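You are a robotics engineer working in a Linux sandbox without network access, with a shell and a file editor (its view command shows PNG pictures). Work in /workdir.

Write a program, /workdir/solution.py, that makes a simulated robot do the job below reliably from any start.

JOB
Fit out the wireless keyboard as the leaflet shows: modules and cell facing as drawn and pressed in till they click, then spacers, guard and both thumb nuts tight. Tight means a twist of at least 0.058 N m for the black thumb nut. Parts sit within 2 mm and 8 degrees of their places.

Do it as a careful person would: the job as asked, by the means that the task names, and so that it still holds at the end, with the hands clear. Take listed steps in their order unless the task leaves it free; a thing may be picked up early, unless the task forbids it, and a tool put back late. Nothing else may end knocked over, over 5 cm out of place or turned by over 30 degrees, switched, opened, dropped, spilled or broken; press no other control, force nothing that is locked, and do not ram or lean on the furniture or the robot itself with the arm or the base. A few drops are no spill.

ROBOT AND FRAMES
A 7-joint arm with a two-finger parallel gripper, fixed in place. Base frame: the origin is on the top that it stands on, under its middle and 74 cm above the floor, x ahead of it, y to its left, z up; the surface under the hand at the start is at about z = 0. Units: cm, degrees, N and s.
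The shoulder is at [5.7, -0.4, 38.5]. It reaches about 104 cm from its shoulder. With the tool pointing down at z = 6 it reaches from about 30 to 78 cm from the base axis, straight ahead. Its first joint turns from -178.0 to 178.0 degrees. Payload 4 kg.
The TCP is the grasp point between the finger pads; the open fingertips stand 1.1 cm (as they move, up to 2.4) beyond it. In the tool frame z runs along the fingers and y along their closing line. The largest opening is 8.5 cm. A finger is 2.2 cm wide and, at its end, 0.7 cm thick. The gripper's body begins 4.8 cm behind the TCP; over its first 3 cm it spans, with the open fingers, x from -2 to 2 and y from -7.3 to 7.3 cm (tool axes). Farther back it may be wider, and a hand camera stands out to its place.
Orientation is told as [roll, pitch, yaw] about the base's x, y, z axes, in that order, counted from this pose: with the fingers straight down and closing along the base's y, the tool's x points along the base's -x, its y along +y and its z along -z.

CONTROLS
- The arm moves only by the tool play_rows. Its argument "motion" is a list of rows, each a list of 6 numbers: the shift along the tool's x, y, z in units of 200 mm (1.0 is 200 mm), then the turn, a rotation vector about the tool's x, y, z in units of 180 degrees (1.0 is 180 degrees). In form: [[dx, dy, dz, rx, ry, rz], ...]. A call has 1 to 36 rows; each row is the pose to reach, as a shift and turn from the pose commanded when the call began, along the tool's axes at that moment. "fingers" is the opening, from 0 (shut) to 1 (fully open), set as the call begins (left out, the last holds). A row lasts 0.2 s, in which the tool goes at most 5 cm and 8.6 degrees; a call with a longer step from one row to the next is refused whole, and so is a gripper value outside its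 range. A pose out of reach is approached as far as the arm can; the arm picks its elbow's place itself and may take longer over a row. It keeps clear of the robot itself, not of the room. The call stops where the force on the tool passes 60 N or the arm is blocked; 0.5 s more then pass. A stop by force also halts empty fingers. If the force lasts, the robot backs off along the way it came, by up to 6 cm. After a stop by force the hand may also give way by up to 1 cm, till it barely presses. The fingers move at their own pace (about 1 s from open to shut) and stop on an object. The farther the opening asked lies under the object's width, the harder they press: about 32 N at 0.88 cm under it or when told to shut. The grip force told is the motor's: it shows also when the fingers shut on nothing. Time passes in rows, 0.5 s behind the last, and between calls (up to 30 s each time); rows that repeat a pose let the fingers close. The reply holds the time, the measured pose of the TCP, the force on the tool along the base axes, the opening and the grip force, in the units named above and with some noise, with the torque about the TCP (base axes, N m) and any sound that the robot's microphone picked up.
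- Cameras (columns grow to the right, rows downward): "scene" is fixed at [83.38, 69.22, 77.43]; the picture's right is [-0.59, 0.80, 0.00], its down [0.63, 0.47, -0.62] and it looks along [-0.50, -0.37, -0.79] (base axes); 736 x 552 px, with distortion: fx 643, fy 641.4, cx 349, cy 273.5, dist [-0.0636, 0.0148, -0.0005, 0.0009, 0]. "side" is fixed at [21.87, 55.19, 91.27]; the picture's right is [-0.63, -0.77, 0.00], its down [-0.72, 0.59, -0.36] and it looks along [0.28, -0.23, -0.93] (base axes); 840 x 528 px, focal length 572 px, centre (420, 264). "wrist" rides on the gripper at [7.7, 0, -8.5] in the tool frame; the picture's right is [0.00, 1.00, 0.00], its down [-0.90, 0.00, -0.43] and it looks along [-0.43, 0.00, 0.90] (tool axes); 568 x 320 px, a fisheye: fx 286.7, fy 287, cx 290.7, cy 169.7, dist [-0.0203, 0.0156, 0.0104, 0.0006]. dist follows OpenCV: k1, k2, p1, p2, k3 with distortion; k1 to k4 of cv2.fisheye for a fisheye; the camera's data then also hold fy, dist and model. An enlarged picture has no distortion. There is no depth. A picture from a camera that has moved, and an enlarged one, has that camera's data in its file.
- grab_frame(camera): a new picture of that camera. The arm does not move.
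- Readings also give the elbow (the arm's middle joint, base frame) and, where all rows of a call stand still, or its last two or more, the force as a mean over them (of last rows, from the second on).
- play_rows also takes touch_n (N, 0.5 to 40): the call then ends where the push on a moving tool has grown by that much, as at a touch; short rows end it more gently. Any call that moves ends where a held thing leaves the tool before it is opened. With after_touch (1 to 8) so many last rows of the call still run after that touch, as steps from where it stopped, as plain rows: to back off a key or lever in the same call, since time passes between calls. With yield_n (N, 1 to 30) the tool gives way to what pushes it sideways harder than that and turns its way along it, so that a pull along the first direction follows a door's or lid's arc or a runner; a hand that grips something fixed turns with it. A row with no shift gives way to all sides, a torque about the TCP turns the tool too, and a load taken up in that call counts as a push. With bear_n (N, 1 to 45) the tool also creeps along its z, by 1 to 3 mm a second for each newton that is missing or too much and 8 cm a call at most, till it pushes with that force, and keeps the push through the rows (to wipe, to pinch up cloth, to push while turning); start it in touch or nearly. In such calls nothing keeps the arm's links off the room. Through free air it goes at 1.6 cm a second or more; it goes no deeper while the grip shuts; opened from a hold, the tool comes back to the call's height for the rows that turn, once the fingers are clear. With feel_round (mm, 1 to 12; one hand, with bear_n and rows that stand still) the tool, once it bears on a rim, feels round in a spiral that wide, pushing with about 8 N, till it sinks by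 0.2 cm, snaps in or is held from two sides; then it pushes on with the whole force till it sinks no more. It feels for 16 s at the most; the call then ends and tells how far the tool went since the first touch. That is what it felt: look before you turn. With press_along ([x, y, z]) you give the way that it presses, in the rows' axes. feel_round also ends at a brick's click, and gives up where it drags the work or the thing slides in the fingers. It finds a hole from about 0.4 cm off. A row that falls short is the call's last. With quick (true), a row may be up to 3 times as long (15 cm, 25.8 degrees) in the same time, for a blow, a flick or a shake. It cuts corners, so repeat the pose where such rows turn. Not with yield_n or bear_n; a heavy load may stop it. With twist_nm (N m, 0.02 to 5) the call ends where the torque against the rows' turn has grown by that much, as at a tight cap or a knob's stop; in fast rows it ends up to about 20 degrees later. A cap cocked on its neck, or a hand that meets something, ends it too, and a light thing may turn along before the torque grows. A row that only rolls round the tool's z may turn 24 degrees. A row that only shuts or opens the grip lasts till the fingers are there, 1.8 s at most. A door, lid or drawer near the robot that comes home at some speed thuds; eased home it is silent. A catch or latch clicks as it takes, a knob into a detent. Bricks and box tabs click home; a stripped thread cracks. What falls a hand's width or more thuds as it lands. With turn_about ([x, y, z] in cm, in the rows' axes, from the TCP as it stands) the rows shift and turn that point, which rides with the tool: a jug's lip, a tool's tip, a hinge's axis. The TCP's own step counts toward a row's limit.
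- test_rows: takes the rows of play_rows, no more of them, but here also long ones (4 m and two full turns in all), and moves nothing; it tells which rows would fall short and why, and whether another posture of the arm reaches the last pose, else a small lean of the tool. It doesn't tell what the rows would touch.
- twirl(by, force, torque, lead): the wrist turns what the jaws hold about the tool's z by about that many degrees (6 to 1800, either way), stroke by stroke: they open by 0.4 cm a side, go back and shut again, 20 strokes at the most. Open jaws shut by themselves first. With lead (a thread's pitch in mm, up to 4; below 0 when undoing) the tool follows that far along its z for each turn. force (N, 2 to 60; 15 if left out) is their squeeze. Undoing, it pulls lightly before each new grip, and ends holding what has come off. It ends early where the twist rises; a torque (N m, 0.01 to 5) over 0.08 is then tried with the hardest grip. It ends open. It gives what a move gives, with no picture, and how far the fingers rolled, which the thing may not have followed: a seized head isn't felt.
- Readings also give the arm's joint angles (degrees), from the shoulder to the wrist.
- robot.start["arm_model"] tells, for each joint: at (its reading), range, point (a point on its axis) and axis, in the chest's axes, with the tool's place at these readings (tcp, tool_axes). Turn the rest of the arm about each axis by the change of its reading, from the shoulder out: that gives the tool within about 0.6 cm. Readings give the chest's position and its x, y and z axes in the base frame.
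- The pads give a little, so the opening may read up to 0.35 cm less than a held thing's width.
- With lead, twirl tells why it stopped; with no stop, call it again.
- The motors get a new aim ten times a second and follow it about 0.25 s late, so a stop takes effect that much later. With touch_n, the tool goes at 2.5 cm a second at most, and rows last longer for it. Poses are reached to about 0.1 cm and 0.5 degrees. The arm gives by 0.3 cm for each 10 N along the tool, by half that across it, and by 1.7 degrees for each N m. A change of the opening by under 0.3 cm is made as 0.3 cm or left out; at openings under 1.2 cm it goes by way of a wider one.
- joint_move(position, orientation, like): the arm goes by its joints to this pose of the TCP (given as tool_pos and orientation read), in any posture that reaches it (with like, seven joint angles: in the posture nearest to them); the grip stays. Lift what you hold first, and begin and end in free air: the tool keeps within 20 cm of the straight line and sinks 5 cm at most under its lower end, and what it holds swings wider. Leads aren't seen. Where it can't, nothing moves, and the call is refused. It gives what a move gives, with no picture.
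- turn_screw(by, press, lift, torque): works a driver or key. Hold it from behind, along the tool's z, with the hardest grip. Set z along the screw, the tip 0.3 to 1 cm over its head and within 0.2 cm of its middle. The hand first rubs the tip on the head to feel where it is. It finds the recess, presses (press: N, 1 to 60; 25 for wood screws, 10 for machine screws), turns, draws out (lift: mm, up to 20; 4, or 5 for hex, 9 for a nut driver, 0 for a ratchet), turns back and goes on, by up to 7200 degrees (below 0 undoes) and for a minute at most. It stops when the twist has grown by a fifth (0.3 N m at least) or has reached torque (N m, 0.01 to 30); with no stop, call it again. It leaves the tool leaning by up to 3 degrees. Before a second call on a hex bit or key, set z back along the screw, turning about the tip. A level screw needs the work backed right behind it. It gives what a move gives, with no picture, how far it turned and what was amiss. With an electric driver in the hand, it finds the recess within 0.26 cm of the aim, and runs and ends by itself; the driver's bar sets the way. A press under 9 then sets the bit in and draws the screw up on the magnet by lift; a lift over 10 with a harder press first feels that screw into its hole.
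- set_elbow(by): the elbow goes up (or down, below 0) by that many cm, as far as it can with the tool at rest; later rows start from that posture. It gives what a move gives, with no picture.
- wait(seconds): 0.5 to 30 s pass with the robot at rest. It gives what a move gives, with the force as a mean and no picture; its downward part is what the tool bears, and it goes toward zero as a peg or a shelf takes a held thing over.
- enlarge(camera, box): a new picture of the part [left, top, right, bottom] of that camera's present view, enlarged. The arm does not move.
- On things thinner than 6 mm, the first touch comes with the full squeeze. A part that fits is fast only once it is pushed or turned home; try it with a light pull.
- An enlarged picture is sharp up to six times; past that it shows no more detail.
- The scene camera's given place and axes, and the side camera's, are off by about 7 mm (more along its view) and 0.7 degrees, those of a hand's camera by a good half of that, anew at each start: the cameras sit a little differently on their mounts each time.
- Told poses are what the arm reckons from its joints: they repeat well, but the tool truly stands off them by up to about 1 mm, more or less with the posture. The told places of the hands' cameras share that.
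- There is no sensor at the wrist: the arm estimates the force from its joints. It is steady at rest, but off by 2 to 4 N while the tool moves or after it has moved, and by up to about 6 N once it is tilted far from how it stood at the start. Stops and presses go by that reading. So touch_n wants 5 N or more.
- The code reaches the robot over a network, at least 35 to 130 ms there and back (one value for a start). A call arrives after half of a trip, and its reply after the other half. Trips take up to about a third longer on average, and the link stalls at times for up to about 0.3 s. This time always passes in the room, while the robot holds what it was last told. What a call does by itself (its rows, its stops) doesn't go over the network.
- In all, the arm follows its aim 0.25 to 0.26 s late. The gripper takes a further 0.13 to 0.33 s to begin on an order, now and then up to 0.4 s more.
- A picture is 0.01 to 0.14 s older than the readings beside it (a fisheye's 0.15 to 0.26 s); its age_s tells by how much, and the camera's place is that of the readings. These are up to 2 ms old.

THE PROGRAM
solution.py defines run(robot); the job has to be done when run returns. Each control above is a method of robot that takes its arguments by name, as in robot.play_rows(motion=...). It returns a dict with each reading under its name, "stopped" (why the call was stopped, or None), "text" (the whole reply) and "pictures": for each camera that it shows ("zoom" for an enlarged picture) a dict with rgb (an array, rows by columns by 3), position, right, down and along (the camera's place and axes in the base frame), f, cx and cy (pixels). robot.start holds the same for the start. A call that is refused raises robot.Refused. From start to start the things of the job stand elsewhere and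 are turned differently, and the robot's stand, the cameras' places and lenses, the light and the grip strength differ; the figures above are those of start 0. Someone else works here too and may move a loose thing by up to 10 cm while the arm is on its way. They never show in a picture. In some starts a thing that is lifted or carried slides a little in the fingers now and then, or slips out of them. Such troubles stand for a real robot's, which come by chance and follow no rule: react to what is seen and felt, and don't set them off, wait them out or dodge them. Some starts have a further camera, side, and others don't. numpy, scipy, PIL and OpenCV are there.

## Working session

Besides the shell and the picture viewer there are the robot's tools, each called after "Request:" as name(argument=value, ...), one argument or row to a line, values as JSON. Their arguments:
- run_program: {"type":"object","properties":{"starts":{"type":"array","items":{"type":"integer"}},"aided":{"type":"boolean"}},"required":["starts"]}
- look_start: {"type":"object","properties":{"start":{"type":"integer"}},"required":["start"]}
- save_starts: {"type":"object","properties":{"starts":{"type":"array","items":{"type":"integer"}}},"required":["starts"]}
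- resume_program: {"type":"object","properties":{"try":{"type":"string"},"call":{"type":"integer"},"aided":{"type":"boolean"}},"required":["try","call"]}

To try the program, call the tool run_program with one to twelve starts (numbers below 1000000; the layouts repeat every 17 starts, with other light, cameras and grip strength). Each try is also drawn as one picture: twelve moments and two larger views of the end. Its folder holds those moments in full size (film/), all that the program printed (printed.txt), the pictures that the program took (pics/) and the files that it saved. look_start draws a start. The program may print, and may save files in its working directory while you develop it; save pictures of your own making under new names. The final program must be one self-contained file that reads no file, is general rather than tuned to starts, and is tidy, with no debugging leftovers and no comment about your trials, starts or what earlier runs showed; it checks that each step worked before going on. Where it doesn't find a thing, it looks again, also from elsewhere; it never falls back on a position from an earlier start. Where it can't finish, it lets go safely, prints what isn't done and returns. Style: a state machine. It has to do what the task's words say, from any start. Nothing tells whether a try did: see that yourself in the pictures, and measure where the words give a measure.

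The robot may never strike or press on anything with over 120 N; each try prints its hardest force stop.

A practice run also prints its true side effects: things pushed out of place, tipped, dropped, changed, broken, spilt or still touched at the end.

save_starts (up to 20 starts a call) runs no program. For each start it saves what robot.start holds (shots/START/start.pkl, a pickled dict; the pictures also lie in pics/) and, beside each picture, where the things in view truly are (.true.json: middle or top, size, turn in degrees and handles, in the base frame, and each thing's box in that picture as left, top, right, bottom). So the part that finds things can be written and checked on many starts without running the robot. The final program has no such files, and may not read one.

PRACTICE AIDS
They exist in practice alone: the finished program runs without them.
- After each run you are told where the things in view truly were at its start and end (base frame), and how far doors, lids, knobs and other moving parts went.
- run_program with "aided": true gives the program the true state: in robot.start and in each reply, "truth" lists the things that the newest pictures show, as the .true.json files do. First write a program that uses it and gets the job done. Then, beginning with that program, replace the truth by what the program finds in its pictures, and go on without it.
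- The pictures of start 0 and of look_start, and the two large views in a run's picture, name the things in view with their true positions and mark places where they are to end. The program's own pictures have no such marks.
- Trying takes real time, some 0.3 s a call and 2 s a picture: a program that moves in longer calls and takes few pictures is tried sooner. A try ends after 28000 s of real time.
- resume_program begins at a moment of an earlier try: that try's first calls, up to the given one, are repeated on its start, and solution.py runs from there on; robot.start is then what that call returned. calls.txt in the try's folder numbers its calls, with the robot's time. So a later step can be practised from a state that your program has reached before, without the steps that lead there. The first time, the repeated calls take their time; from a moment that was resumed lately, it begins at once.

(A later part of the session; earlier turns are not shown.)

```bash
cd /workdir; cat src/s4_plan.py
```

```text
# ---------------------------------------------------------------- moving about

class Room:
    """What stands where, for keeping clear of it."""

    def __init__(self):
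        self.things = {"stand": (STAND, np.eye(4)), "post": (POST, np.eye(4))}

    def distances(self, points, skip=(), within=8.0):
        """How far each point is from the nearest thing, up to within."""
        least = np.full(len(points), within)
        for name, (shape, T) in self.things.items():
            if name not in skip:
                local = carry(inverse(T), points)
                near = ((local > shape.low - within) & (local < shape.high + within)).all(1)
                if near.any():
                    least[near] = np.minimum(least[near], shape.distance(local[near]))
        return least

    def clearance(self, points, skip=(), within=8.0):
        return min(points[:, 2].min(), self.distances(points, skip, within).min())

    def floor(self, spots, names):
        """The height of the table, or of the top of one of these things, at each spot."""
        eye = np.r_[spots.mean(0), 3000]
        rays = unit(np.c_[spots, np.zeros(len(spots))] - eye)
        depths = [shape.cast(carry(inverse(T), eye), rays @ T[:3, :3])[1] for name, (shape, T) in self.things.items() if name in names]
        return np.maximum(0, eye[2] + np.min(depths, 0) * rays[:, 2])

    def paints_met(self, eye, rays):
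        paints, nearest = np.full(len(rays), "", "U8"), np.full(len(rays), np.inf)
        for shape, T in self.things.values():
            solid, depth = shape.cast(carry(inverse(T), eye), rays @ T[:3, :3])
            paints, nearest = np.where(depth < nearest, shape.paints[solid], paints), np.minimum(depth, nearest)
        return paints

    def in_sight(self, eye, points):
        """Whether neither the leaflet nor the robot's stand hides the points."""
        rays = unit(points - eye)
        return all((shape.cast(carry(inverse(T), eye), rays @ T[:3, :3])[1] > norm(points - eye) - 1).all()
                   for name, (shape, T) in self.things.items() if name in ("leaflet", "stand"))


class Pilot:
    """Takes the hand from one free pose to another."""

    def __init__(self, arm, kinematics, room):
        self.arm, self.kinematics, self.room = arm, kinematics, room
        self.load, self.hub = np.zeros((0, 3)), None

    def hand(self):
        fingers = [skin(*spans, 1.5) for spans in finger_boxes(self.arm.opening)]
        return np.vstack([HAND_BODY, self.load] + fingers)

    def posture(self, T, near=None):
        """The best joint angles for the pose that keep the arm off the room, or None."""
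        def cost(q):
            travel = 0 if near is None else 0.15 * np.abs(q - near).max()
            return abs(q[2]) + 0.5 * abs(q[4]) + 2 * max(0, 25 - abs(q[5])) + 2 * max(0, 20 - self.kinematics.slack(q)) + travel

        for q in sorted(self.kinematics.postures(T), key=cost):
            if self.kinematics.slack(q) > 6 and self.room.clearance(self.kinematics.links(q)[1], ("stand",)) > 6:
                return q
        return None

    def approach(self, T, height, near=None):
        """Joint angles for the pose that much above T, such that the hand can go straight down to T; or None."""
        low = self.posture(T, near)
        high = None if low is None else self.kinematics.nearest(nudged(T, Z * height), low)
        return high if high is not None and np.abs(high - low).max() < 25 and self.kinematics.slack(high) > 6 else None

    def margins(self, q, hand):
        """How far the hand and the arm's links are from the room in this posture."""
        T, links = self.kinematics.links(q)
        return np.array([self.room.clearance(carry(T, hand), within=3.0), self.room.clearance(links, ("stand",))])

    def passable(self, a, b, hand, margins):
        """Whether the joints may run evenly from a to b."""
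        shares = np.linspace(0, 1, int(np.abs(b - a)[:6].max() / 2 + abs(b - a)[6] / 8) + 3)[1:]
        return all((self.margins(a + (b - a) * share, hand) >= margins).all() for share in np.r_[shares[::4], shares])

    def legs(self, a, b):
        """The stops on the even run from a to b, so close together that the tool never swings out far between them."""
        places = np.array([self.kinematics.forward(q)[0][:3, 3] for q in np.linspace(a, b, 9)])
        if places[:, 2].min() > places[[0, -1], 2].min() - 4 and norm(places - np.linspace(places[0], places[-1], 9)).max() < 18:
            return [b]
        return self.legs(a, (a + b) / 2) + self.legs((a + b) / 2, b)

    def raised(self, q, height):
        """As a list, the posture that much higher, drawn in toward the shoulder if need be."""
        T = self.kinematics.forward(q)[0]
        inward = unit((self.kinematics.shoulder - T[:3, 3]) * [1, 1, 0])
        options = (self.kinematics.nearest(nudged(T, Z * height + inward * pull), q) for pull in (0, 3, 7) if height)
        return list(itertools.islice((option for option in options if option is not None), 1))

    def routes(self, a, b):
        """Lists of postures by which to get from a to b, the plainest first."""
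        yield []
        ends = [([], [])]
        for height in (4, 9, 16, 24):
            leave, arrive = self.raised(a, height), self.raised(b, height)
            ends.append((leave, arrive))
            yield from (arrive, leave, leave + arrive)
        dice = np.random.default_rng(0)
        for k in range(200 if self.hub is not None else 0):
            middle = self.hub + dice.normal(size=7) * min(k / 3, 20)
            wrist = slice(6 if k % 2 == 0 else 4, 7)
            middle[wrist] = (a + (b - a) * dice.uniform())[wrist]
            if self.kinematics.slack(middle) > 3:
                yield ends[dice.integers(5)][0] + [middle] + ends[dice.integers(5)][1]

    def gets_to(self, T, q):
        """Goes to the pose, in the posture q, by the plainest free route; tells whether there was one that the robot took."""
        hand = self.hand()
        least = np.minimum(self.margins(self.arm.joints, hand), self.margins(q, hand))
        margins = np.minimum([2.0, 5.5], least - [0.1 + 0.25 * abs(least[0]), 0.5])
        runs = (list(zip([self.arm.joints] + route, route + [q])) for route in self.routes(self.arm.joints, q))
        for route in itertools.islice((route for route in runs if all(self.passable(a, b, hand, margins) for a, b in route)), 3):
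            stops = [stop for a, b in route for stop in self.legs(a, b)][:-1]
            if all(self.arm.swing(self.kinematics.forward(stop)[0], stop) for stop in stops) and self.arm.swing(T, q):
                return True
        return False

    def travel(self, T, q=None):
        q = self.posture(T, self.arm.joints) if q is None else q
        if q is None or not self.gets_to(T, q):
            raise Setback("there is no free way to a pose")

    def gates(self, a, b):
        """The points beside the keyboard by which to go from a to b, so that nothing is carried over the keys."""
        kit = self.room.things["keyboard"][1]
        sides = [np.sign(x) * (abs(x) > 11.5) for x in carry(inverse(kit), [a, b])[:, 0]]
        return [carry(kit, [14 * side, ROW + 1.5, 0]) for side in sides if side and sides[0] != sides[1]]

    def follows(self, path):
        """Whether the arm gets through the poses from its present posture, with its links clear of the room."""
        def clearance(q):
            return self.room.clearance(self.kinematics.links(q)[1], ("stand",))

        q, margin = self.arm.joints, min(6.0, clearance(self.arm.joints) - 0.3)
        for T in path:
            q = self.kinematics.nearest(T, q)
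            if q is None or clearance(q) < margin:
                return False
        return self.arm.reaches(path[:-2:len(path) // 33 + 1] + path[-2:])

    def way(self, T, depth):
        """Poses along which a held part can be carried to T, from where it can go down by depth; or None."""
        here, hand = self.arm.pose, self.hand()
        margin = min(1.5, 0.7 * min(self.room.clearance(carry(end, hand)) for end in (here, T)))
        tilt = turn_of(righting(T[2, :3], here[2, :3]))
        yaw = turn_of(T[:3, :3] @ turn(-tilt) @ here[:3, :3].T)[2]
        points = self.gates(here[:3, 3], T[:3, 3]) + [T[:3, 3]]
        swivel = wrap(heading(T[:3, 3] - self.kinematics.shoulder) - heading(here[:3, 3] - self.kinematics.shoulder))
        sense = np.sign(self.kinematics.forward(self.arm.joints)[2][6, 2])
        for spin in sorted((yaw, yaw - 360 * np.sign(yaw)), key=lambda spin: max(150, abs(self.arm.joints[6] + sense * (spin - swivel)))):
            tests = 0
            for lift, rise_first, slow_turn in itertools.product((0, 1.5, 4, 8, 14), (0, 1), (0, 1)):
                top = max(here[2, 3], T[2, 3]) + lift
                stops = [here[:3, 3]] + [np.r_[point[:2], top] for point in [here[:3, 3]] * rise_first + points] + [T[:3, 3]]
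                shares = np.r_[np.zeros(1 + rise_first), np.linspace(1 / len(points) if slow_turn else 1, 1, len(points)), 1]
                path = []
                for a, b, before, after in zip(stops, stops[1:], shares, shares[1:]):
                    count = int(np.ceil(max(norm(b - a) / 2, (after - before) * (abs(spin) + norm(tilt)) / 7)))
                    path += [pose(point, turn(Z * spin * share) @ here[:3, :3] @ turn(tilt * share)) for point, share in
                             zip(np.linspace(a, b, count + 1)[1:], np.linspace(before, after, count + 1)[1:])]
                if tests < 3 and all(self.room.clearance(carry(S, hand), within=2.0) > margin for S in path):
                    tests += 1
                    if self.follows(path + [T, nudged(T, -Z * depth)]):
                        return path + [T]
        return None


# ---------------------------------------------------------------- choosing grips

Pinch = collections.namedtuple("Pinch", "axes width line seats")
Grasp = collections.namedtuple("Grasp", "grip width opening posture work cost")
HOVER, SHOVE = 3.5, 7
LEAN_BACK, LEAN_FORWARD = 61, 46
POOR_GRIP, ROUGH_WORK = 2.5, 9


def pinches(kind):
    """The ways to close on a part: axes with y along the closing line, and the line on the part that the pads meet."""
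    if kind in SOCKETS:
        half_x, half_y = SHAPES[kind].solids[0].max(0)[:2]
        return [Pinch(turn(Z * 90), 2 * half_x, np.linspace(-X, X, 40) * half_y, True),
                Pinch(np.eye(3), 2 * half_y, np.linspace(-X, X, 40) * half_x, False)]
    if kind == "cell":
        return [Pinch(turn(Y * roll) @ turn(Z * 90), 1.4, np.linspace(-X, X, 40) * 2.4, True) for roll in range(0, 360, 10)] \
            + [Pinch(turn(Y * roll), 4.96, np.linspace(-X, X, 10) * 0.25, False) for roll in (0, 180)]
    if kind == "guard":
        across = {roll: turn(X * roll) @ [0, 2.7, 0] for roll in range(-30, 31, 5)}
        return [Pinch(turn(X * (roll + flip)), 2 * y + abs(z) / 9, np.linspace(-X, X, 100) * 9.7 - Z * (abs(z) + 0.08), roll == 0)
                for roll, (_, y, z) in across.items() for flip in (0, 180)]
    width, ends = (1.2, (-1.0, 1.0)) if kind == "spacer" else (1.6, (-0.28, 0.34))
    return [Pinch(turn(Z * spin), width, np.linspace(*ends, 20)[:, None] * Z, True) for spin in range(0, 180, 15)]


def layings(kind, closing):
    """The ways to lay a part down from a grip: its direction that then points up, and how much work is left."""
    if kind == "cell":
        tilts = {tilt: 1 + 3 * abs(np.sin(np.radians(tilt))) * (abs(closing[1]) < 0.9) for tilt in range(0, 360, 30)}
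        up = np.cross(closing, Y + 1e-3 * X)
    elif abs(closing[2]) > 0.8:
        tilts, up = dict.fromkeys(range(0, 360, 30), 7), X - closing * closing[0]
    else:
        tilts, up = dict(spacer={0: 1, 180: 1, 90: 4, -90: 4}, nut={0: 1, 90: 4, -90: 4, 180: 7},
                         guard={0: 1, 180: 1}).get(kind, {0: 1, 180: 6}), Z - closing * closing[2]
    if kind in SOCKETS and abs(closing[0]) > 0.7:
        # Stood on one end and leaning toward its pins, a module drops onto them.
        tilts.update({side * tilt: 1.3 + tilt / 60 for tilt in range(31, 78, 5) for side in (-1, 1)})
    return [(turn(closing * tilt) @ unit(up), work) for tilt, work in tilts.items()]


def strain(R, up):
    """The cost of the hand's lean, steep where its body or its camera nears the table; infinite beyond that."""
    share = angle(R[:, 2], -up) / (LEAN_BACK if R[:, 0] @ up > 0 else LEAN_FORWARD)
    return 0.3 * share ** 2 + 0.2 * share ** 8 if share < 1.1 else np.inf


def lowest(tips, up, width):
    """How far up the lowest corner of the open fingers lies, if their tips stand there once shut; all in the hand's axes."""
    drawn_back = min(0.1, tip_depth(width) - tip_depth(width + 0.6))
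    return (tips - Z * drawn_back) @ up - PAD_WIDTH / 2 * abs(up[0]) - (width / 2 + 0.5 + PAD_THICKNESS) * abs(up[1])


def likes(kind, any_spin=False):
    """The turns that leave a part as it was."""
    if kind == "cell":
        return [turn(Y * roll) for roll in range(360)]
    spins, flips = dict(spacer=(3 if any_spin else 60, 180), nut=(3 if any_spin else 15, 360), guard=(180, 180)).get(kind, (360, 360))
    return [turn(Z * spin) @ turn(X * flip) for spin in range(0, 360, spins) for flip in range(0, 360, flips)]


def squared(kind, T):
    """For a round part, the same pose with its x axis level."""
    if kind not in ("cell", "spacer", "nut"):
        return T
    axis = Y if kind == "cell" else Z
    across = np.cross(T[:3, :3] @ axis, Z)
    return T if norm(across) < 0.08 else pose(T[:3, 3], righting(T[:3, 0], across * (np.sign(across @ T[:3, 0]) or 1)) @ T[:3, :3])


def at_rest(kind, T, work):
    """Where a part that is let go in the pose T comes to lie, on a floor at the height 0."""
    corners = carry(T, SHAPES[kind].corners)
    pivot = corners[corners[:, 2] < corners[:, 2].min() + 0.05].mean(0)
    R = righting(T[:3, 2] * np.sign(T[2, 2])) if kind in (*SOCKETS, "guard") and work < 3 else np.eye(3)
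    T = pose(pivot - R @ pivot, R) @ T
    return nudged(T, -Z * carry(T, SHAPES[kind].corners)[:, 2].min())


class Planner:
    """Chooses how to take a part: so that it can go straight to its seat, or else be laid down better."""

    def __init__(self, pilot, room):
        self.pilot, self.room = pilot, room

    def options(self, kind, T, pinch, R, floor):
        """For one attitude R of the hand to the part: (cost, where the fingertips stand, the width, the work then left)."""
        world = T[:3, :3] @ R
        tips = box(ladder(2.61, 0.2) * SHAPES[kind].bulk, [0], ladder(1.81, 0.05))
        line = pinch.line @ pinch.axes.T @ R
        inside = np.minimum(PAD_WIDTH / 2 - np.abs(line[:, 0] - tips[:, :1]), tips[:, 2:] - line[:, 2])
        met = inside > 0.04
        bite, length = inside.max(1), met.mean(1) * norm(line[-1] - line[0])
        off_centre = norm(met @ line / np.maximum(met.sum(1), 1)[:, None])
        cost = 3 * np.exp(-np.maximum(bite, 0) / 0.08) + 0.1 / (length + 0.02) + 0.12 * off_centre + 0.04 * norm(tips) \
            + strain(world, Z) + 0.8 * abs(world[2, 1])
        cost[T[2, 3] + lowest(tips, world[2], pinch.width) < floor + 0.07] = np.inf
        found = []
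        if pinch.seats and (pinch.axes[:, 2] @ R[:, 2] < -0.999 or kind == "spacer" and R[2, 2] > 0.999):
            offsets, depths = SEATING_GRIPS[kind]
            found += [(0.3 * abs(x - offsets[0]) + 0.5 * abs(z - depths[0]) + 0.6 * norm(world[2, :2]), np.array([x, 0, z]), pinch.width, 0)
                      for x in offsets for z in depths if T[2, 3] + lowest(np.array([x, 0, z]), world[2], pinch.width) > floor + 0.07]
        for up, work in layings(kind, R[:, 1]):
            if strain(R, up) < 0.51:
                fall = np.maximum(0, (SHAPES[kind].corners @ up).min() + 0.08 - lowest(tips, up @ R, pinch.width))
                total = np.where(fall < 0.6, cost + work + 1.5 * fall + 1.3 * strain(R, up), np.inf).reshape(27, -1)
                best = total.argmin(1) + np.arange(27) * total.shape[1]
                found += [(total.flat[k], tips[k], pinch.width, work) for k in np.r_[best, best - 6] if total.flat[k] < work + 4]
        return found

    def neat_grips(self, kind, T, floor):
        """The grips that lie flat on the part's sides: the hand's axes in the part's frame, each with its options."""
        for pinch in pinches(kind):
            closing, up = pinch.axes[:, 1], T[2, :3]
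            axes = pinch.axes if pinch.seats or abs(closing @ up) > 0.2 else righting(closing, closing - up * (closing @ up)) @ pinch.axes
            for side, lean in itertools.product((0, 180), range(-90, 90, 5) if kind == "guard" else range(-180, 180, 5)):
                R = axes @ turn(Y * lean) @ hand_axes(side)
                if strain(R, up) < np.inf and abs(R[:, 1] @ up) < 0.6:
                    yield R, self.options(kind, T, pinch, R, floor)

    def rough_grips(self, kind, T, floor):
        """Grips from any side. The part may turn in the jaws, so they only serve to move it into the open."""
        level_axis = T[:3, np.abs(T[2, :2]).argmin()]
        for azimuth, pitch, roll in itertools.product(range(0, 360, 15), (0, -20, 20, 40), (0, -12, 12, -25, 25)):
            world = hand_axes(heading(level_axis) + azimuth, pitch, roll)
            R, options = T[:3, :3].T @ world, []
            dots = SHAPES[kind].dots @ R
            for x in ladder(0.8 + 0.8 * (kind == "cell"), 0.4):
                between = dots[np.abs(dots[:, 0] - x) < PAD_WIDTH / 2 - 0.05]
                low, high = between[:, 1].min(), between[:, 1].max()
                contacts = between[between[:, 1] < low + 0.03], between[between[:, 1] > high - 0.03]
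                skew = norm((contacts[0].mean(0) - contacts[1].mean(0))[::2]) / (high - low)
                cost = ROUGH_WORK + 0.6 * skew + 0.4 * abs(x) + strain(world, Z) + 0.8 * abs(world[2, 1])
                deepest = max(np.percentile(contact[:, 2], 25) for contact in contacts)
                options += [(cost + 3 * np.exp(-bite / 0.12), np.array([x, (low + high) / 2, deepest + bite]), high - low, ROUGH_WORK)
                            for bite in (0.6, 0.4, 0.28, 0.2, 0.14, 0.08) if 0.6 < high - low < FULL_OPENING - 1.2]
            yield R, [option for option in options if T[2, 3] + lowest(option[1], world[2], option[2]) > floor + 0.07]

    def cheapest(self, name, kind, T, grips, shunned=(), margin=0.08):
        """The cheapest of the grips that the room and the arm allow; those like the shunned ones cost more."""
        true, T, found = T, squared(kind, T), []
        for k, (R, options) in enumerate(grips(kind, T, self.room.floor(T[None, :2, 3], ("board",))[0])):
            world = T[:3, :3] @ R
            penalty = sum(0.6 for old in shunned if norm(turn_of(world @ old[:3, :3].T)) < 20)
            penalty += norm(turn_of(world @ self.pilot.arm.pose[:3, :3].T)) / 4000
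            found += [(cost + penalty, k, R, *rest) for cost, *rest in options]
        best, postures = None, {}
        for cost, k, R, tips, width, work in sorted(found, key=lambda option: option[0]):
            if best and cost >= best.cost:
                break
            if postures.get(k, True) is None:
                continue
            hand = T @ pose(R @ (tips - Z * tip_depth(width)), R)
            body = self.room.clearance(carry(hand, HAND_BODY), (name,), 2.0)
            if body < -1.0:
                postures[k] = None
            if body < 0.9 or self.room.distances(carry(hand, finger_points(round(width, 1))), (name, "board"), 0.6).min() < 0.04:
                continue
            for play, extra in ((1.1, 0), (0.6, 0.15)):
                fingers = carry(hand, finger_points(round(width + play, 1)))
                free = self.room.distances(fingers, (name, "board"), 0.6).min()
                total = cost + extra + 1.2 * (0.6 - free) ** 2
                if (not best or total < best.cost) and free > margin and self.room.clearance(fingers, (name,), 0.6) > min(margin, 0.04) \
                        and self.room.clearance(fingers + Z * HOVER / 2, (name,), 0.6) > margin \
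                        and all(SHAPES[kind].distance(carry(inverse(true), fingers + Z * rise)).min() > 0 for rise in (0, 0.5, 1, 2)):
                    if k not in postures:
                        postures[k] = self.pilot.approach(hand, HOVER, self.pilot.arm.joints)
                    if postures[k] is not None:
                        best = Grasp(inverse(true) @ hand, width, width + play, postures[k], work, total)
        return best

    def choose(self, name, kind, T, shunned):
        """A neat grasp if there is a sound one; else a rough one, or one for which the fingers have to squeeze by."""
        grasps = []
        for margin, grips in itertools.product((0.08, -0.1), [self.neat_grips] + [self.rough_grips] * (kind != "guard")):
            grasp = self.cheapest(name, kind, T, grips, shunned, margin)
            if grasp and grasp.cost - grasp.work < POOR_GRIP:
                return grasp
            grasps += [grasp] if grasp else []
        return min(grasps, key=lambda grasp: grasp.cost - grasp.work, default=None)

    def way_out(self, points):
        """The shift aside after which a gripped part, given by its points, can rise past those above it; None if there are none."""
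        def spare(points, shifts, skip):
            return self.room.distances(np.vstack([points + shift for shift in shifts]), skip, 0.3).min()

        def merit(shift):
            squeeze = spare(sweeping, [shift / 2, shift], ("board",)) - spare(sweeping, [0], ("board",))
            return spare(points, shift + rise, fixed) + 2 * min(0, squeeze) - 0.03 * norm(shift)

        rise, fixed = np.arange(0.15, 2.5, 0.15)[:, None] * Z, ("board", "fixtures", "keyboard")
        if spare(points, rise, fixed) > 0.1:
            return None
        sweeping = np.vstack([points, carry(self.pilot.arm.pose, finger_points(round(self.pilot.arm.opening, 1)))])
        return max(np.vstack([0.05 * Z] + [ring(radius, up, 12) for radius in (0.4, 0.8, 1.3) for up in (0.05, 0.3, 0.6)]), key=merit)

    def shoving(self, T):
        """The hand's pose behind the upper edge of the guard that leans at T, its posture above that, and the way downhill."""
        uphill = T[:3, 1] * np.sign(T[2, 1])
        away, hand = -unit(uphill * [1, 1, 0]), np.vstack([HAND_BODY, finger_points(0.0)])
        for bite, along, side in itertools.product((0.9, 0.6, 0.35), sorted(ladder(5, 0.25), key=abs), (0, 180)):
            tips = T[:3, 3] + 2.7 * uphill + along * T[:3, 0] - away * (PAD_WIDTH / 2 + 0.5) - Z * bite
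            start = pose(tips + Z * tip_depth(0), hand_axes(heading(away) + side))
            if all(self.room.clearance(carry(start, hand) + away * run, ("guard",), 1.0) > 0.15 for run in range(SHOVE + 1)):
                q = self.pilot.approach(start, HOVER, self.pilot.arm.joints)
                if q is not None:
                    return start, q, away
        raise Setback("there is no room to push the guard")

    def dragging(self, T):
        """The hand's pose on the guard at T where it lies over its rails, its posture above that, and the way to their middle."""
        middle = carry(self.room.things["board"][1], [0, RAILS, RAIL_TOP])
        way, hand = (middle - T[:3, 3]) * [0.8, 0.8, 0], np.vstack([HAND_BODY, finger_points(0.0)])
        tips = carry(T, np.clip(carry(inverse(T), middle), [-9, -2, 0], [9, 2, 0])) + Z * 0.15
        for azimuth in (0, 180, 90, -90):
            start = pose(tips + Z * tip_depth(0), hand_axes(heading(T[:3, 0]) + azimuth))
            if all(self.room.clearance(carry(start, hand) + shift, ("guard",), 1.0) > 0.1 for shift in (0, way / 2, way)):
                q = self.pilot.approach(start, HOVER, self.pilot.arm.joints)
                if q is not None:
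                    return start, q, way
        raise Setback("there is no room to drag the guard")

    def seatings(self, step, seat, held, width):
        """The held part's poses on its seat that leave room for the hand to set it down, the handiest first."""
        name, kind, ways = step.name, step.kind, []
        for like in likes(kind) if kind != "nut" or norm(held[:2, 3]) < 0.15 else ():
            T = seat @ pose(R=like) @ inverse(held)
            lean = angle(T[:3, 2], -Z)
            if lean < (4 if kind == "nut" else 8):
                ways.append((lean + norm(gap(self.pilot.arm.pose, T)[3:]) / 200, T))
        fingers = finger_points(round(width + 0.7, 2))
        return [T @ held for _, T in sorted(ways, key=lambda way: way[0]) if self.room.clearance(carry(T, HAND_BODY), (name,), 2.0) > 0.9
                and self.room.clearance(carry(T, fingers) + Z * step.landing, (name,), 0.6) > 0]

    def free_spots(self, name, need):
        """Places on the board with that much room round them, near the hand and within easy reach."""
        local = box(np.arange(-27, 27.1, 0.5), np.arange(-8, 9.1, 0.5), [BOARD_TOP + 0.5])
        spots = carry(self.room.things["board"][1], local)
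        free = np.minimum(self.room.distances(spots, ("board", name), 5.0), (BOARD.high[:2] - np.abs(local[:, :2])).min(1))
        out = norm((spots - self.pilot.kinematics.shoulder)[:, :2])
        merit = np.minimum(free, need) - 0.02 * norm(spots - self.pilot.arm.pose[:3, 3]) - 0.2 * np.maximum(0, np.abs(out - 49) - 16)
        spots, merit = spots[free > 0.5 * need], merit[free > 0.5 * need]
        return spots[distinct(spots[:, None] / 13, merit, 50)] - Z * 0.5

    def berths(self, name, kind, rest, room):
        """The frames to which the pose rest may be moved: on the rails for the guard, else on free places of the board."""
        board, centred = self.room.things["board"][1], pose(-rest[:3, 3] * [1, 1, 0])
        if kind == "guard":
            return [[board @ pose([0, RAILS, RAIL_TOP], turn(Z * (azimuth - heading(rest[:3, 0])))) @ centred for azimuth in (0, 180)]]
        return [[pose(spot, turn(Z * azimuth)) @ centred for azimuth in range(0, 360, 30)]
                for spot in self.free_spots(name, SHAPES[kind].radius + room)]

    def settings(self, name, kind, held, width):
        """The ways to set the held part on a free place: the work then left, the hand's pose, and where the part comes to lie."""
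        hand, corners, fingers = self.pilot.arm.pose, carry(held, SHAPES[kind].corners), finger_points(round(width + 0.7, 2))
        ways = []
        for up, work in [(held[:3, :3] @ up, work) for up, work in layings(kind, held[1, :3])] + [(hand[2, :3], ROUGH_WORK - 1)]:
            fall = max(0.05, (corners @ up).min() + 0.08 - (fingers @ up).min())
            cost = work + 1.5 * fall + 0.5 * strain(np.eye(3), up)
            if cost < np.inf and fall < 0.9:
                ways.append((cost, work, pose(Z * (fall - (corners @ up).min()), righting(up))))
        for _, work, tilted in sorted(ways, key=lambda way: way[0]):
            rest = at_rest(kind, tilted @ held, work)
            for frames in self.berths(name, kind, rest, 1.0 if work == 1 else 2.0):
                for frame in sorted(frames, key=lambda frame: norm(gap(hand, frame @ tilted)[3:])):
                    T = frame @ tilted
                    if self.room.clearance(carry(T, HAND_BODY), (name,), 2.0) > 0.9 and self.room.distances(
                            carry(T, np.vstack([fingers, corners])), ("board", name), 1.0).min() > (0.05 if kind == "guard" else 0.5):
                        if self.pilot.posture(T) is not None:
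                            yield work, T, frame @ rest

    def laying(self, name, kind, held, width):
        """A setting after which the part is easily taken again: the way to above it, the hand's pose, and the part's."""
        settings = self.settings(name, kind, held, width)
        for _ in range(8):
            rated = []
            for work, T, rest in itertools.islice(settings, 12):
                after = self.cheapest(name, kind, rest, self.neat_grips)
                rated.append((after.cost if after else 20, T, rest))
                if rated[-1][0] < 0.4:
                    break
            for cost, T, rest in sorted(rated, key=lambda entry: entry[0])[:4]:
                way = cost < (0.8 if work < 3 else work) and self.pilot.way(nudged(T, Z * HOVER), HOVER)
                if way:
                    note(f"lay work {work:.1f} then {cost:.2f} lean {angle(T[:3, 2], -Z):.0f}", carry(inverse(self.room.things["board"][1]), rest[:3, 3]), len(rated))  #dbg
                    return way, T, rest
        for _, T, rest in itertools.islice(self.settings(name, kind, held, width), 0, 400, 5):
            way = self.pilot.way(nudged(T, Z * HOVER), HOVER)
            if way:
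                return way, T, rest
        raise Setback("there is no free place to lay the part down")
```

```bash
cd /workdir; cat src/s6_job.py
```

```text
# ---------------------------------------------------------------- finding the parts

class Finder:
    """Looks for loose parts and enters them in the room."""
    AREAS = [(-22, 0), (22, 0), (0, 0), (-22, -14), (22, -14), (-32, 10), (32, 10), (0, -14), (-40, -8), (40, -8)]

    def __init__(self, eyes, room):
        self.eyes, self.room = eyes, room

    def ground(self, spot):
        return np.median(self.room.floor(ring(0.6, 0, 9, spot[:2])[:, :2], ("board", "fixtures", "keyboard", "guard")))

    def taken(self, spot, within):
        return any(norm(T[:3, 3] - spot) < within for name, (_, T) in self.room.things.items() if name in SMALL_PARTS)

    def plausible(self, spot):
        """Whether a lost part could lie there: on the free table, and not where another one lies."""
        x, y, _ = carry(inverse(self.room.things["board"][1]), spot)
        return abs(x) < 52 and -24 < y < 30 and not self.taken(spot, 1.2) \
            and self.room.distances(spot[None], set(self.room.things) - {"stand", "leaflet"})[0] > 0

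    def belief(self, fit):
        """How well a fit is borne out; not at all if it lies in another part or under the ground."""
        spot = fit.pose[:3, 3]
        return fit.credit * fit.support * (not self.taken(spot, 0.9) and spot[2] > self.ground(spot) - 0.15)

    def examine(self, step, spot, centred=False):
        """Looks closely at a spot, and again where the pictures cut the part off; tells whether it lies there."""
        shape, fits = SHAPES[step.kind], []
        views = self.eyes.look(spot, 14, 29, 3) if step.kind == "guard" else self.eyes.look(spot, 4.2)
        if len(views) < 2:
            return False
        seeds = [point for _, point in blobs(step.kind, views, self.room, spot, 4) if norm(point - spot) < 3][:1] or [spot]
        for seed in seeds:
            fits.append(recognise(step.kind, views, seed, self.ground(seed)))
            if len(seeds) < 3 and norm(fits[-1].pose[:2, 3] - seed[:2]) > 0.6:
                seeds.append(fits[-1].pose[:3, 3])
        fit = max(fits, key=self.belief)
        note(f"examine {step.name}: credit {fit.credit:.2f} support {fit.support:.2f} tilt {angle(fit.pose[:3, 2], Z):.0f} yaw {heading(fit.pose[:3, 0]):.0f}", fit.pose[:3, 3], len(fits))  #dbg
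        if self.belief(fit) < (4.5 if step.kind == "guard" else 0.12):
            return False
        corners = carry(fit.pose, shape.corners)
        if not centred and any(view.holds(view.project(corners)).mean() < 0.9 for view in views):
            return self.examine(step, fit.pose[:3, 3], True)
        sunk = (self.room.floor(corners[:, :2], ("board",)) - corners[:, 2]).max()
        self.room.things[step.name] = shape, nudged(fit.pose, Z * sunk * (0 < sunk < 0.25))
        return True

    def search(self, steps, middle, radius, tries=4):
        """Surveys an area, then examines the likeliest spots for each part; tells whether all were found."""
        views = self.eyes.look(middle, radius, 2 * radius)
        for step in steps if views else ():
            spots = [spot for _, spot in blobs(step.kind, views, self.room, middle, radius) if self.plausible(spot)]
            any(self.examine(step, spot) for spot in spots[:tries])
        return all(step.name in self.room.things for step in steps)

    def find(self, step, last_seen):
        """Looks where the part was last seen, then round there, then all over the work place."""
        kit = self.room.things["board"][1]
        if last_seen is not None:
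            spot = np.r_[last_seen[:2, 3], self.ground(last_seen[:3, 3]) + 0.7]
            if self.examine(step, spot) or self.search([step], spot, 11 + SHAPES[step.kind].radius, 3):
                return True
        areas = sorted(self.AREAS, key=lambda area: np.hypot(area[0] - 8 * step.side, area[1]))
        return any(self.search([step], carry(kit, [*area, BOARD_TOP]), 19) for area in areas)


# ---------------------------------------------------------------- the job

# A step's seat is the part's final pose in the kit's frame. Coming down, the part first meets the keyboard at the height
# entry above its seat, and it comes to rest at the height landing, from where it has to be pressed or screwed home.
Step = collections.namedtuple("Step", "name kind seat entry landing side")
STEPS = [Step(f"{paint} module", paint, pose([x, ROW, SOCKET_TOP + 0.33]), 0.55, 0.43, -1) for paint, (x, *_) in SOCKETS.items()] \
    + [Step("cell", "cell", pose([HOLDER, ROW, DECK + 0.86]), 1.25, 0.49, -1)] \
    + [Step(f"{side} spacer", "spacer", pose([x, ROW, DECK + 1.0], turn(Z * 30)), 2.89, 0, 1) for side, x in zip(SIDES, STUDS)] \
    + [Step("guard", "guard", pose([0, ROW, DECK + 2.15]), 0.89, 0, 0)] \
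    + [Step(f"{side} thumb nut", "nut", pose([x, ROW, DECK + 3.18]), 0.59, 0.42, 1) for side, x in zip(SIDES, STUDS)]
SMALL_PARTS = [step.name for step in STEPS if step.kind != "guard"]
CLICKING = (*SOCKETS, "cell")
LOOKOUTS = [pose(R=turn(Z * bearing)) @ pose([38, 0, 50], hand_axes(150)) for bearing in (30, -10, 65, -45)]
PITCH_MM, TIGHT_NM = 0.7, 0.1
MOST_SETBACKS, MOST_PICKS = 10, 14


class Job:
    """The state machine. Each state is a method that returns the next one; a Setback leads to recover."""

    def __init__(self, robot):
        self.arm, self.room = Arm(robot), Room()
        self.pilot = Pilot(self.arm, Kinematics(robot.start), self.room)
        self.eyes = Eyes(self.arm, self.pilot, self.room)
        self.planner, self.finder = Planner(self.pilot, self.room), Finder(self.eyes, self.room)
        self.lookouts = itertools.cycle(LOOKOUTS)
        self.todo, self.fitted, self.kit, self.ready, self.meddled = list(STEPS), set(), None, False, False
        self.held, self.width, self.last_seen, self.placed = None, 0, None, None
        self.setbacks, self.picks, self.shunned, self.clicks, self.presses = 0, 0, [], 0, 0

    def run(self):
        state = self.find_kit
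        state = getattr(self, "first", state)  #dbg
        while state:
            keep(self, state)  #dbg
            try:
                state = state()
            except SETBACKS as setback:
                if not isinstance(setback, Setback): print("FAULT", __import__("traceback").format_exc())  #dbg
                print(f"{state.__name__}: {setback}")
                self.setbacks += 1
                state = self.recover if self.setbacks <= MOST_SETBACKS else self.finish

    @property
    def step(self):
        return self.todo[0]

    @property
    def shape(self):
        return SHAPES[self.step.kind]

    @property
    def seat(self):
        return self.room.things["keyboard"][1] @ self.step.seat

    @property
    def shut(self):
        """The opening asked for a grip. Fingers that miss the guard would fold it up if they closed further."""
        return 4.0 if self.step.kind == "guard" else 0.0

    @property
    def enough(self):
        """The support from which on a fit of the part counts. Of a nut often no more than the rim shows."""
        return 0.34 if self.step.kind == "nut" else 0.42

    @property
    def clicked(self):
        return self.arm.clicks > self.clicks

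    # -------- getting to know the place

    def find_kit(self):
        cameras = ["wrist"] * (self.setbacks > 0) + ["scene", "side"]
        self.furnish(self.eyes.find_board([camera for camera in cameras if camera in self.eyes.lenses]))
        self.room.things["leaflet"] = LEAFLET_ZONE, self.kit
        self.rise(37)
        above = self.kit @ pose([0, -4, 28], hand_axes(-90))
        self.pilot.hub = self.pilot.posture(above)
        self.pilot.travel(above, self.pilot.hub)
        return self.calibrate

    def look_elsewhere(self):
        """Takes the hand to the next lookout, high over the table."""
        self.rise(45)
        self.pilot.travel(next(self.lookouts))
        self.arm.rest()
        return self.find_kit

    def rise(self, height):
        self.arm.play(self.arm.line(nudged(self.arm.pose, Z * max(0, height - self.arm.pose[2, 3])), 3))

    def furnish(self, kit):
        self.kit = kit
        self.room.things.update(board=(BOARD, kit), fixtures=(FIXTURES, kit), keyboard=(KEYBOARD, kit), surroundings=(SURROUNDINGS, kit))

    def calibrate(self):
        self.furnish(self.eyes.calibrate(self.kit))
        self.room.things["leaflet"] = LEAFLET, self.eyes.find_leaflet(self.kit)
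        self.ready, self.setbacks = True, 0
        note("kit", self.kit[:3, 3], heading(self.kit[:3, 0]))  #dbg
        return self.survey

    def survey(self):
        self.finder.find(next(step for step in STEPS if step.kind == "guard"), self.kit @ pose([0, RAILS, 0]))
        for side in (1, -1):
            self.finder.search([step for step in STEPS if step.side == side], carry(self.kit, [22 * side, 0, BOARD_TOP]), 19)
        return self.begin_step

    def begin_step(self):
        if not self.todo:
            return self.finish
        self.setbacks, self.picks, self.shunned, self.last_seen = 0, 0, [], None
        self.clicks, self.presses, self.meddled = self.arm.clicks, 0, False
        if self.step.name in self.fitted:
            self.placed = self.last_seen = self.room.things[self.step.name][1]
            return self.check
        return self.pick if self.step.name in self.room.things else self.locate

    def locate(self):
        """Finds the part anew, and goes on with whatever it still needs."""
        name, kind = self.step.name, self.step.kind
        self.room.things.pop(name, None)
        if not self.finder.find(self.step, self.last_seen):
            self.setbacks += 3
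            raise Setback(f"the {name} was not found")
        self.last_seen = self.room.things[name][1]
        aside, above, tilt = self.misfit(self.last_seen)
        if aside > 0.3 or tilt > 12 or not -0.3 < above < self.step.entry + 0.15:
            return self.pick
        self.placed = self.seat_like(self.last_seen)
        if kind == "nut":
            return self.take_nut
        if kind in CLICKING and self.presses < (2 if above < 0.3 or self.clicked else aside < 0.2):
            return self.press_home
        return self.end_step if above < 0.15 or self.clicked else self.pick

    # -------- handling a part

    def pick(self):
        name, kind = self.step.name, self.step.kind
        self.last_seen = T = self.room.things[name][1]
        self.picks, self.clicks, self.presses = self.picks + 1, self.arm.clicks, 0
        if self.picks > MOST_PICKS:
            return self.finish
        grasp = self.planner.choose(name, kind, T, self.shunned)
        if kind == "guard" and (grasp is None or self.picks % 3 == 0):
            if abs(T[2, 1]) < 0.36 and 1.5 < abs(carry(inverse(self.kit), T[:3, 3])[1] - RAILS) < 5.5:
                return self.drag
            if abs(T[2, 1]) > 0.15:
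                return self.shove
        if grasp is None:
            raise Setback(f"there is no room to grip the {name}")
        note(f"grasp width {grasp.width:.1f} open {grasp.opening:.1f} lean {angle((T @ grasp.grip)[:3, 2], -Z):.0f} work {grasp.work:.1f} cost {grasp.cost:.2f}")  #dbg
        self.shunned.append(T @ grasp.grip)
        self.arm.fingers(grasp.opening)
        self.pilot.travel(nudged(T @ grasp.grip, Z * HOVER), grasp.posture)
        fit = confirm(self.shape, T, self.snap(T))
        note(f"hover support {fit.support:.2f}", gap(T, fit.pose))  #dbg
        if fit.support < self.enough or norm(gap(T, fit.pose)[:3]) > 0.3:
            raise Setback(f"the {name} is not where it was")
        T = fit.pose
        self.reach_down(T @ grasp.grip, grasp)
        self.arm.fingers(self.shut)
        note("shut", self.arm.opening, self.arm.reply["grasp_force"])  #dbg
        width = max(self.arm.opening, EMPTY + 0.35) if grasp.work == ROUGH_WORK else grasp.width
        if abs(self.arm.opening - width) > 0.3:
            self.arm.fingers(grasp.opening)
            raise Setback(f"the fingers did not close on the {name} as planned")
        del self.room.things[name]
        self.hold(inverse(self.arm.pose) @ T, width)
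        self.lift(T)
        if not self.measure_held():
            raise Setback(f"the {name} was not made out between the fingers")
        if self.picks < 4:
            self.shunned.pop()
        return self.lay_down if grasp.work else self.bring

    def reach_down(self, T, grasp):
        """Lowers the open fingers round the part; where they must come close to the floor, they feel for it."""
        self.arm.settle(nudged(T, Z * HOVER))
        if self.arm.feel(0.15 - HOVER, 0.25) and self.arm.pose[2, 3] > T[2, 3] + 0.3:
            raise Setback("the fingers met something on the way down")
        shut, spread = (carry(T, finger_points(round(opening, 2))) for opening in (grasp.width, grasp.opening))
        spare = (shut[:, 2] - self.room.floor(shut[:, :2], ("board",))).min()
        growth = spread[:, 2].min() - shut[:, 2].min()
        if spare < 0.2 and self.arm.feel(-(spare + growth + 0.5), 0.08):
            note(f"floor felt; spare {spare:.2f} growth {growth:.2f} change {self.arm.pose[2, 3] - T[2, 3] + growth + spare:.2f}")  #dbg
            return
        self.arm.glide(T, 0.2)
        self.arm.settle(T)

    def lift(self, T):
        """Lifts the part gripped at T, after drawing it out from under others; wherever it may be caught, the hand feels its way."""
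        aside = self.planner.way_out(carry(T, self.shape.dots))
        if aside is not None:
            note("aside", aside @ self.kit[:3, :3])  #dbg
            self.arm.play(self.arm.line(nudged(self.arm.pose, aside), 0.1), touch_n=6.5)
        elif KEYBOARD.distance(carry(inverse(self.kit) @ T, self.shape.corners)).min() > 0.5:
            return self.arm.glide(nudged(self.arm.pose, Z * HOVER), 0.7)
        self.meddled = True
        top = self.arm.pose[2, 3] + HOVER
        if all(self.arm.feel(top - self.arm.pose[2, 3], 0.1, 5) for _ in range(2)):
            note("caught", self.arm.pose[2, 3] - (T @ inverse(self.held))[2, 3], self.arm.reply["force"])  #dbg
            self.let_go()
            raise Setback(f"the {self.step.name} is caught")

    def come_down(self, T):
        if self.arm.feel(-HOVER, 0.25) and self.arm.pose[2, 3] > T[2, 3] + 0.3:
            raise Setback("the fingers met something on the way down")

    def fingertips_to(self, T, q):
        self.arm.fingers(0)
        self.pilot.travel(nudged(T, Z * HOVER), q)
        self.arm.settle(nudged(T, Z * HOVER))
        self.come_down(T)

    def drag(self):
        """Draws the guard back onto its rails under the fingertips."""
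        start, q, way = self.planner.dragging(self.last_seen)
        self.fingertips_to(start, q)
        self.arm.bear(7)
        self.arm.play(self.arm.line(nudged(self.arm.pose, way), 0.2), bear_n=7)
        note("dragged", (self.arm.pose[:3, 3] - start[:3, 3]) @ self.kit[:3, :3], way @ self.kit[:3, :3], self.arm.reply["force"], self.arm.stopped)  #dbg
        return self.leave_guard

    def leave_guard(self):
        self.arm.glide(nudged(self.arm.pose, Z * HOVER), 0.7)
        self.arm.fingers(6)
        return self.locate

    def shove(self):
        """Pushes the leaning guard downhill by its upper edge, so that it slides off what it leans on or tips over."""
        start, q, away = self.planner.shoving(self.last_seen)
        note("shove from", carry(inverse(self.kit), start[:3, 3]), away @ self.kit[:3, :3])  #dbg
        self.fingertips_to(start, q)
        self.arm.play(self.arm.line(nudged(start, away * SHOVE), 0.2), touch_n=10)
        note("shoved", (self.arm.pose[:3, 3] - start[:3, 3]) @ self.kit[:3, :3], self.arm.reply["force"], self.arm.stopped)  #dbg
        return self.leave_guard

    def hold(self, held, width):
        self.held, self.width = held, width
        self.pilot.load = np.zeros((0, 3)) if held is None else carry(held, self.shape.corners)

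    def snap(self, T):
        return self.eyes.snap(T[:3, 3], 20 if self.step.kind == "guard" else self.shape.radius + 1.0)

    def feel_held(self):
        if self.arm.opening < self.width - 0.35:
            raise Setback(f"the {self.step.name} has left the fingers")

    def measure_held(self):
        """Looks where the part is between the fingers; tells whether it was made out."""
        self.arm.rest()
        self.feel_held()
        T = self.arm.pose @ self.held
        fit = follow(self.step.kind, self.snap(T), T, self.arm.pose)
        note(f"held support {fit.support:.2f}", gap(self.held, inverse(self.arm.pose) @ fit.pose))  #dbg
        if fit.support > self.enough:
            self.hold(inverse(self.arm.pose) @ fit.pose, self.width)
        return fit.support > self.enough

    def let_go(self):
        self.last_seen = self.arm.pose @ self.held
        self.arm.fingers(self.width + 0.7)
        self.hold(None, 0)
        self.arm.rest()
        self.arm.glide(nudged(self.arm.pose, Z * HOVER), 0.7)

    def lay_down(self):
        way, T, rest = self.planner.laying(self.step.name, self.step.kind, self.held, self.width)
        self.arm.trace(way)
        sure = self.measure_held()
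        lowest = min(carry(T, self.pilot.load)[:, 2].min() + 0.1, carry(T, finger_points(round(self.width, 2)))[:, 2].min() - 0.05)
        floor = T[2, 3] - lowest + carry(rest, self.shape.corners)[:, 2].min()
        if self.arm.feel(floor - self.arm.pose[2, 3], 0.2):
            note("touched", self.arm.pose[2, 3] - floor)  #dbg
            self.feel_held()
            obstacle = f"obstacle {self.step.name} {self.picks}"
            if sure and self.arm.pose[2, 3] > floor + 0.7 and obstacle not in self.room.things:
                self.room.things[obstacle] = OBSTACLE, level(rest, 0)
                raise Setback("the place to lay the part down is not free")
        self.let_go()
        self.last_seen = rest
        return self.locate

    # -------- fitting a part

    def seat_like(self, T):
        """Of the poses in which the part sits right, the one most like T."""
        return min((self.seat @ pose(R=like) for like in likes(self.step.kind, True)), key=lambda seat: norm(gap(seat, T)[3:]))

    def misfit(self, T):
        """How far the part is beside its seat and above it, and how far it is turned from it."""
        offset = gap(self.seat_like(T), T)
        return norm(offset[:2]), offset[2], norm(offset[3:])

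    def sight_keyboard(self):
        """Takes the keyboard's pose as the hand's camera sees it from here: it has play in its nest, and the arm has small errors."""
        view, before = self.eyes.snap(self.seat[:3, 3], 5), self.room.things["keyboard"][1]
        things = [(self.shape, self.arm.pose @ self.held)] + [thing for name, thing in self.room.things.items() if name in self.fitted]
        view.masks += [(shape, T) for shape, T in things if "glass" not in shape.paints]
        guesses = [before] + sweep_level(KEYBOARD, before, [view], (0.35, 0.35), (0,), 0.05)
        fit = firmest(KEYBOARD, guesses, [view], (8, 6, 4, 3, 2), (0.15, 0.15, 0.02, 0.05, 0.05, 0.2))
        note(f"keyboard support {fit.support:.2f}", carry(fit.pose, self.step.seat[:3, 3]) - self.seat[:3, 3], gap(self.kit, fit.pose))  #dbg
        if fit.support > 0.45:
            self.room.things["keyboard"] = KEYBOARD, level(fit.pose, self.kit[2, 3])

    def over_seat(self, seat, height):
        """The hand's pose with the held part that far above its entry to the seat."""
        return nudged(seat @ inverse(self.held), Z * (self.step.entry + height))

    def bring(self):
        """Carries the part low over the board to its seat; where the arm has to change its posture, it goes by the joints."""
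        entry, seatings = self.step.entry, self.planner.seatings(self.step, self.seat, self.held, self.width)[:12]
        for self.placed in seatings:
            way = self.pilot.way(self.over_seat(self.placed, HOVER), HOVER + entry)
            if way:
                self.arm.trace(way)
                return self.line_up
        for self.placed in seatings:
            q = self.pilot.approach(self.over_seat(self.placed, -entry), HOVER + entry, self.arm.joints)
            if q is not None and self.pilot.gets_to(self.over_seat(self.placed, HOVER), q):
                return self.line_up
        return self.lay_down

    def line_up(self):
        for height in (1.0, 0.4):
            if not self.measure_held():
                raise Setback(f"the {self.step.name} was not made out between the fingers")
            if height < 1.0:
                self.sight_keyboard()
            seatings = self.planner.seatings(self.step, self.seat, self.held, self.width)
            if not seatings or norm(gap(self.arm.pose, self.over_seat(seatings[0], 0))[3:]) > 35:
                raise Setback(f"the {self.step.name} has slid in the fingers")
            self.placed = seatings[0]
            self.arm.glide(self.over_seat(self.placed, height), height / 2)
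        self.arm.settle(self.over_seat(self.placed, 0.4))
        return self.set_down

    def offset(self):
        """Where the held part is, counted from its seat."""
        return gap(self.placed, self.arm.pose @ self.held)[:3]

    def set_down(self):
        """Lowers the part till it is borne; if it has come down on a rim, it feels round for its hole."""
        name, kind, _, entry, landing, _ = self.step
        self.arm.feel(landing - 0.45 - self.offset()[2], 0.06 if kind in SOCKETS else 0.15)
        note(f"touch {self.arm.stopped is not None} landing {landing}", gap(self.placed, self.arm.pose @ self.held))  #dbg
        if kind not in CLICKING and self.offset()[2] > min(landing + 0.25, entry - 0.07):
            self.arm.bear(8, feel_round=2.5)
            note(f"felt round", self.offset(), self.arm.reply["text"][-200:])  #dbg
        if self.offset()[2] > landing + (0.12 if kind == "nut" else 0.35):
            raise Setback(f"the {name} did not go into its place")
        self.feel_held()
        if kind == "nut":
            return self.tighten
        if kind in SOCKETS:
            self.plug_in()
            landing = np.clip(self.offset()[2] + 0.05, 0.15, landing)
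        self.let_go()
        if kind not in CLICKING:
            return self.check
        if not self.clicked and not self.stands(nudged(self.placed, Z * landing), [self.snap(self.placed)]):
            raise Setback(f"the {name} does not stand on its seat")
        return self.press_home

    def plug_in(self):
        """Pushes the held module into its socket. Where it stays on the rim, it feels round for the mouth."""
        top = self.arm.pose[2, 3]
        for search in (0, 3, 4):
            if search:
                self.arm.bear(14, feel_round=search)
                note(f"felt round {search}", self.offset(), self.arm.reply["force"], self.arm.stopped)  #dbg
            for force in (16, 22, 26):
                self.arm.bear(force, yield_n=2)
                note(f"plug {force}", self.offset(), self.arm.reply["force"])  #dbg
                if self.clicked or force > 16 and self.arm.pose[2, 3] < top - 0.15:
                    return self.arm.bear(4)
                if self.offset()[2] > self.step.entry - 0.04:
                    break
        raise Setback(f"the {self.step.name} did not find its socket")

    def above_seat(self, opening, tips):
        """Brings the fingers over the part on its seat; gives the pose with the fingertips at that point, counted from the seat."""
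        self.arm.fingers(opening)
        poses = [self.seat @ pose(tips + Z * tip_depth(opening), hand_axes(azimuth)) for azimuth in (-90, 90, 0, 180)]
        for T in sorted(poses[:2], key=lambda T: norm(gap(self.arm.pose, T)[3:])) + poses[2:]:
            above = nudged(T, Z * HOVER)
            if norm(gap(self.arm.pose, above) * [1, 1, 1, 0.1, 0.1, 0.1]) < 2.5:
                self.arm.glide(above, 0.5)
            else:
                q = self.pilot.approach(T, HOVER, self.arm.joints)
                if q is None:
                    continue
                self.pilot.travel(above, q)
            self.arm.settle(above)
            return T
        raise Setback("the seat is out of reach")

    def press_home(self):
        """Presses the part that stands loose on its seat with the shut fingertips, harder and harder till it clicks."""
        name, kind, _, _, landing, _ = self.step
        over = np.array([0, -0.25 if kind in SOCKETS else 0, 5])
        T = self.above_seat(0, over - Z * self.shape.cast(over, -Z[None])[1][0])
        self.arm.feel(-HOVER - 0.2, 0.2)
        note("top", self.arm.pose[2, 3] - T[2, 3])  #dbg
        if self.arm.pose[2, 3] > T[2, 3] + landing + 0.35:
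            raise Setback("the fingers met something on the way down")
        for force in (24, 30, 36):
            if force == 24 or not self.clicked:
                self.arm.bear(force, yield_n=2)
                note(f"bear {force}", self.arm.pose[2, 3] - T[2, 3], self.arm.reply["force"])  #dbg
        self.arm.bear(4)
        note("eased", self.arm.pose[2, 3] - T[2, 3], self.arm.reply["force"])  #dbg
        self.arm.glide(nudged(self.arm.pose, Z * HOVER), 0.7)
        self.arm.fingers(4)
        self.last_seen, self.presses = self.placed, self.presses + 1
        if not self.clicked:
            raise Setback(f"the {name} did not click")
        return self.check

    def take_nut(self):
        self.come_down(self.above_seat(2.5, Z * (self.misfit(self.last_seen)[1] - 0.4)))
        return self.tighten

    def tighten(self):
        """Turns the nut till it is tight, and once more to make sure."""
        self.last_seen, stops = self.placed, 0
        self.hold(None, 0)
        for _ in range(7):
            self.arm.call("twirl", by=120 if stops else 720, force=15, torque=TIGHT_NM, lead=PITCH_MM)
            stops = stops + 1 if "twist" in (self.arm.stopped or "") else 0
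            note("twirl", self.arm.reply.get("fingers rolled"), self.arm.stopped, self.arm.pose[2, 3])  #dbg
            if stops == 2:
                self.arm.glide(nudged(self.arm.pose, Z * HOVER), 0.7)
                return self.check
        raise Setback(f"the {self.step.name} did not come tight")

    def stands(self, T, views):
        """Whether the views show the part in that pose."""
        guesses = [T] + sweep_level(self.shape, T, views, (0.15, 0.15), range(0, 60, 10) if self.step.kind == "spacer" else (0,), 0.03)
        fit = firmest(self.shape, guesses, views, (8, 6, 4, 3, 2), (0.1, 0.1, 0.05 if len(views) < 2 else 0.3, 1, 1, 5))
        offset = gap(T, fit.pose)
        note(f"stands support {fit.support:.2f}", offset)  #dbg
        return fit.support > self.enough and norm(offset[:2]) < 0.2 and abs(offset[2]) < 0.2 and angle(fit.pose[:3, 2], T[:3, 2]) < 7

    def check(self):
        self.room.things[self.step.name] = self.shape, self.placed
        if not self.stands(self.placed, [self.snap(self.placed)]):
            views = self.eyes.look(self.placed[:3, 3], self.shape.radius + 2.5, 19 + self.shape.radius / 2)
            if not views or not self.stands(self.placed, views):
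                raise Setback(f"the {self.step.name} does not look seated")
        return self.end_step

    def end_step(self):
        """Ticks the step off. If its part had to be fetched from among the others, these are checked again."""
        self.room.things[self.step.name] = self.shape, self.placed
        self.fitted.add(self.step.name)
        self.todo[:1] = STEPS[:STEPS.index(self.step)] if self.meddled and "guard" not in self.fitted else []
        return self.begin_step

    # -------- when things go wrong, and the end

    def back_off(self):
        """Lifts the hand clear; it lets go of a part that has latched or does not come along."""
        if self.held is not None:
            self.arm.call("wait", seconds=1)
            self.last_seen = self.arm.pose @ self.held
            if self.arm.opening < self.shut + EMPTY or self.clicked:
                self.let_go()
            elif self.arm.opening < self.width - 0.35:
                self.width = self.arm.opening
        if self.room.clearance(carry(self.arm.pose, self.pilot.hand())) < 2.5 and self.arm.feel(HOVER, 0.3, 12) and self.held is not None:
            self.let_go()

    def recover(self):
        if not self.ready:
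            return self.look_elsewhere
        self.back_off()
        return self.locate if self.held is None else self.lay_down

    def finish(self):
        try:
            if self.ready and self.todo:
                self.back_off()
            if self.held is not None:
                self.lay_down()
            if self.pilot.hub is not None:
                self.pilot.travel(self.pilot.kinematics.forward(self.pilot.hub)[0], self.pilot.hub)
        except SETBACKS as setback:
            print(f"finish: {setback}")
            if self.held is not None:
                self.arm.feel(-self.arm.pose[2, 3], 0.4)
                self.let_go()
        print("Not done: " + ", ".join(step.name for step in self.todo) if self.todo else "The keyboard is fitted out.")


def run(robot):
    Job(robot).run()
```

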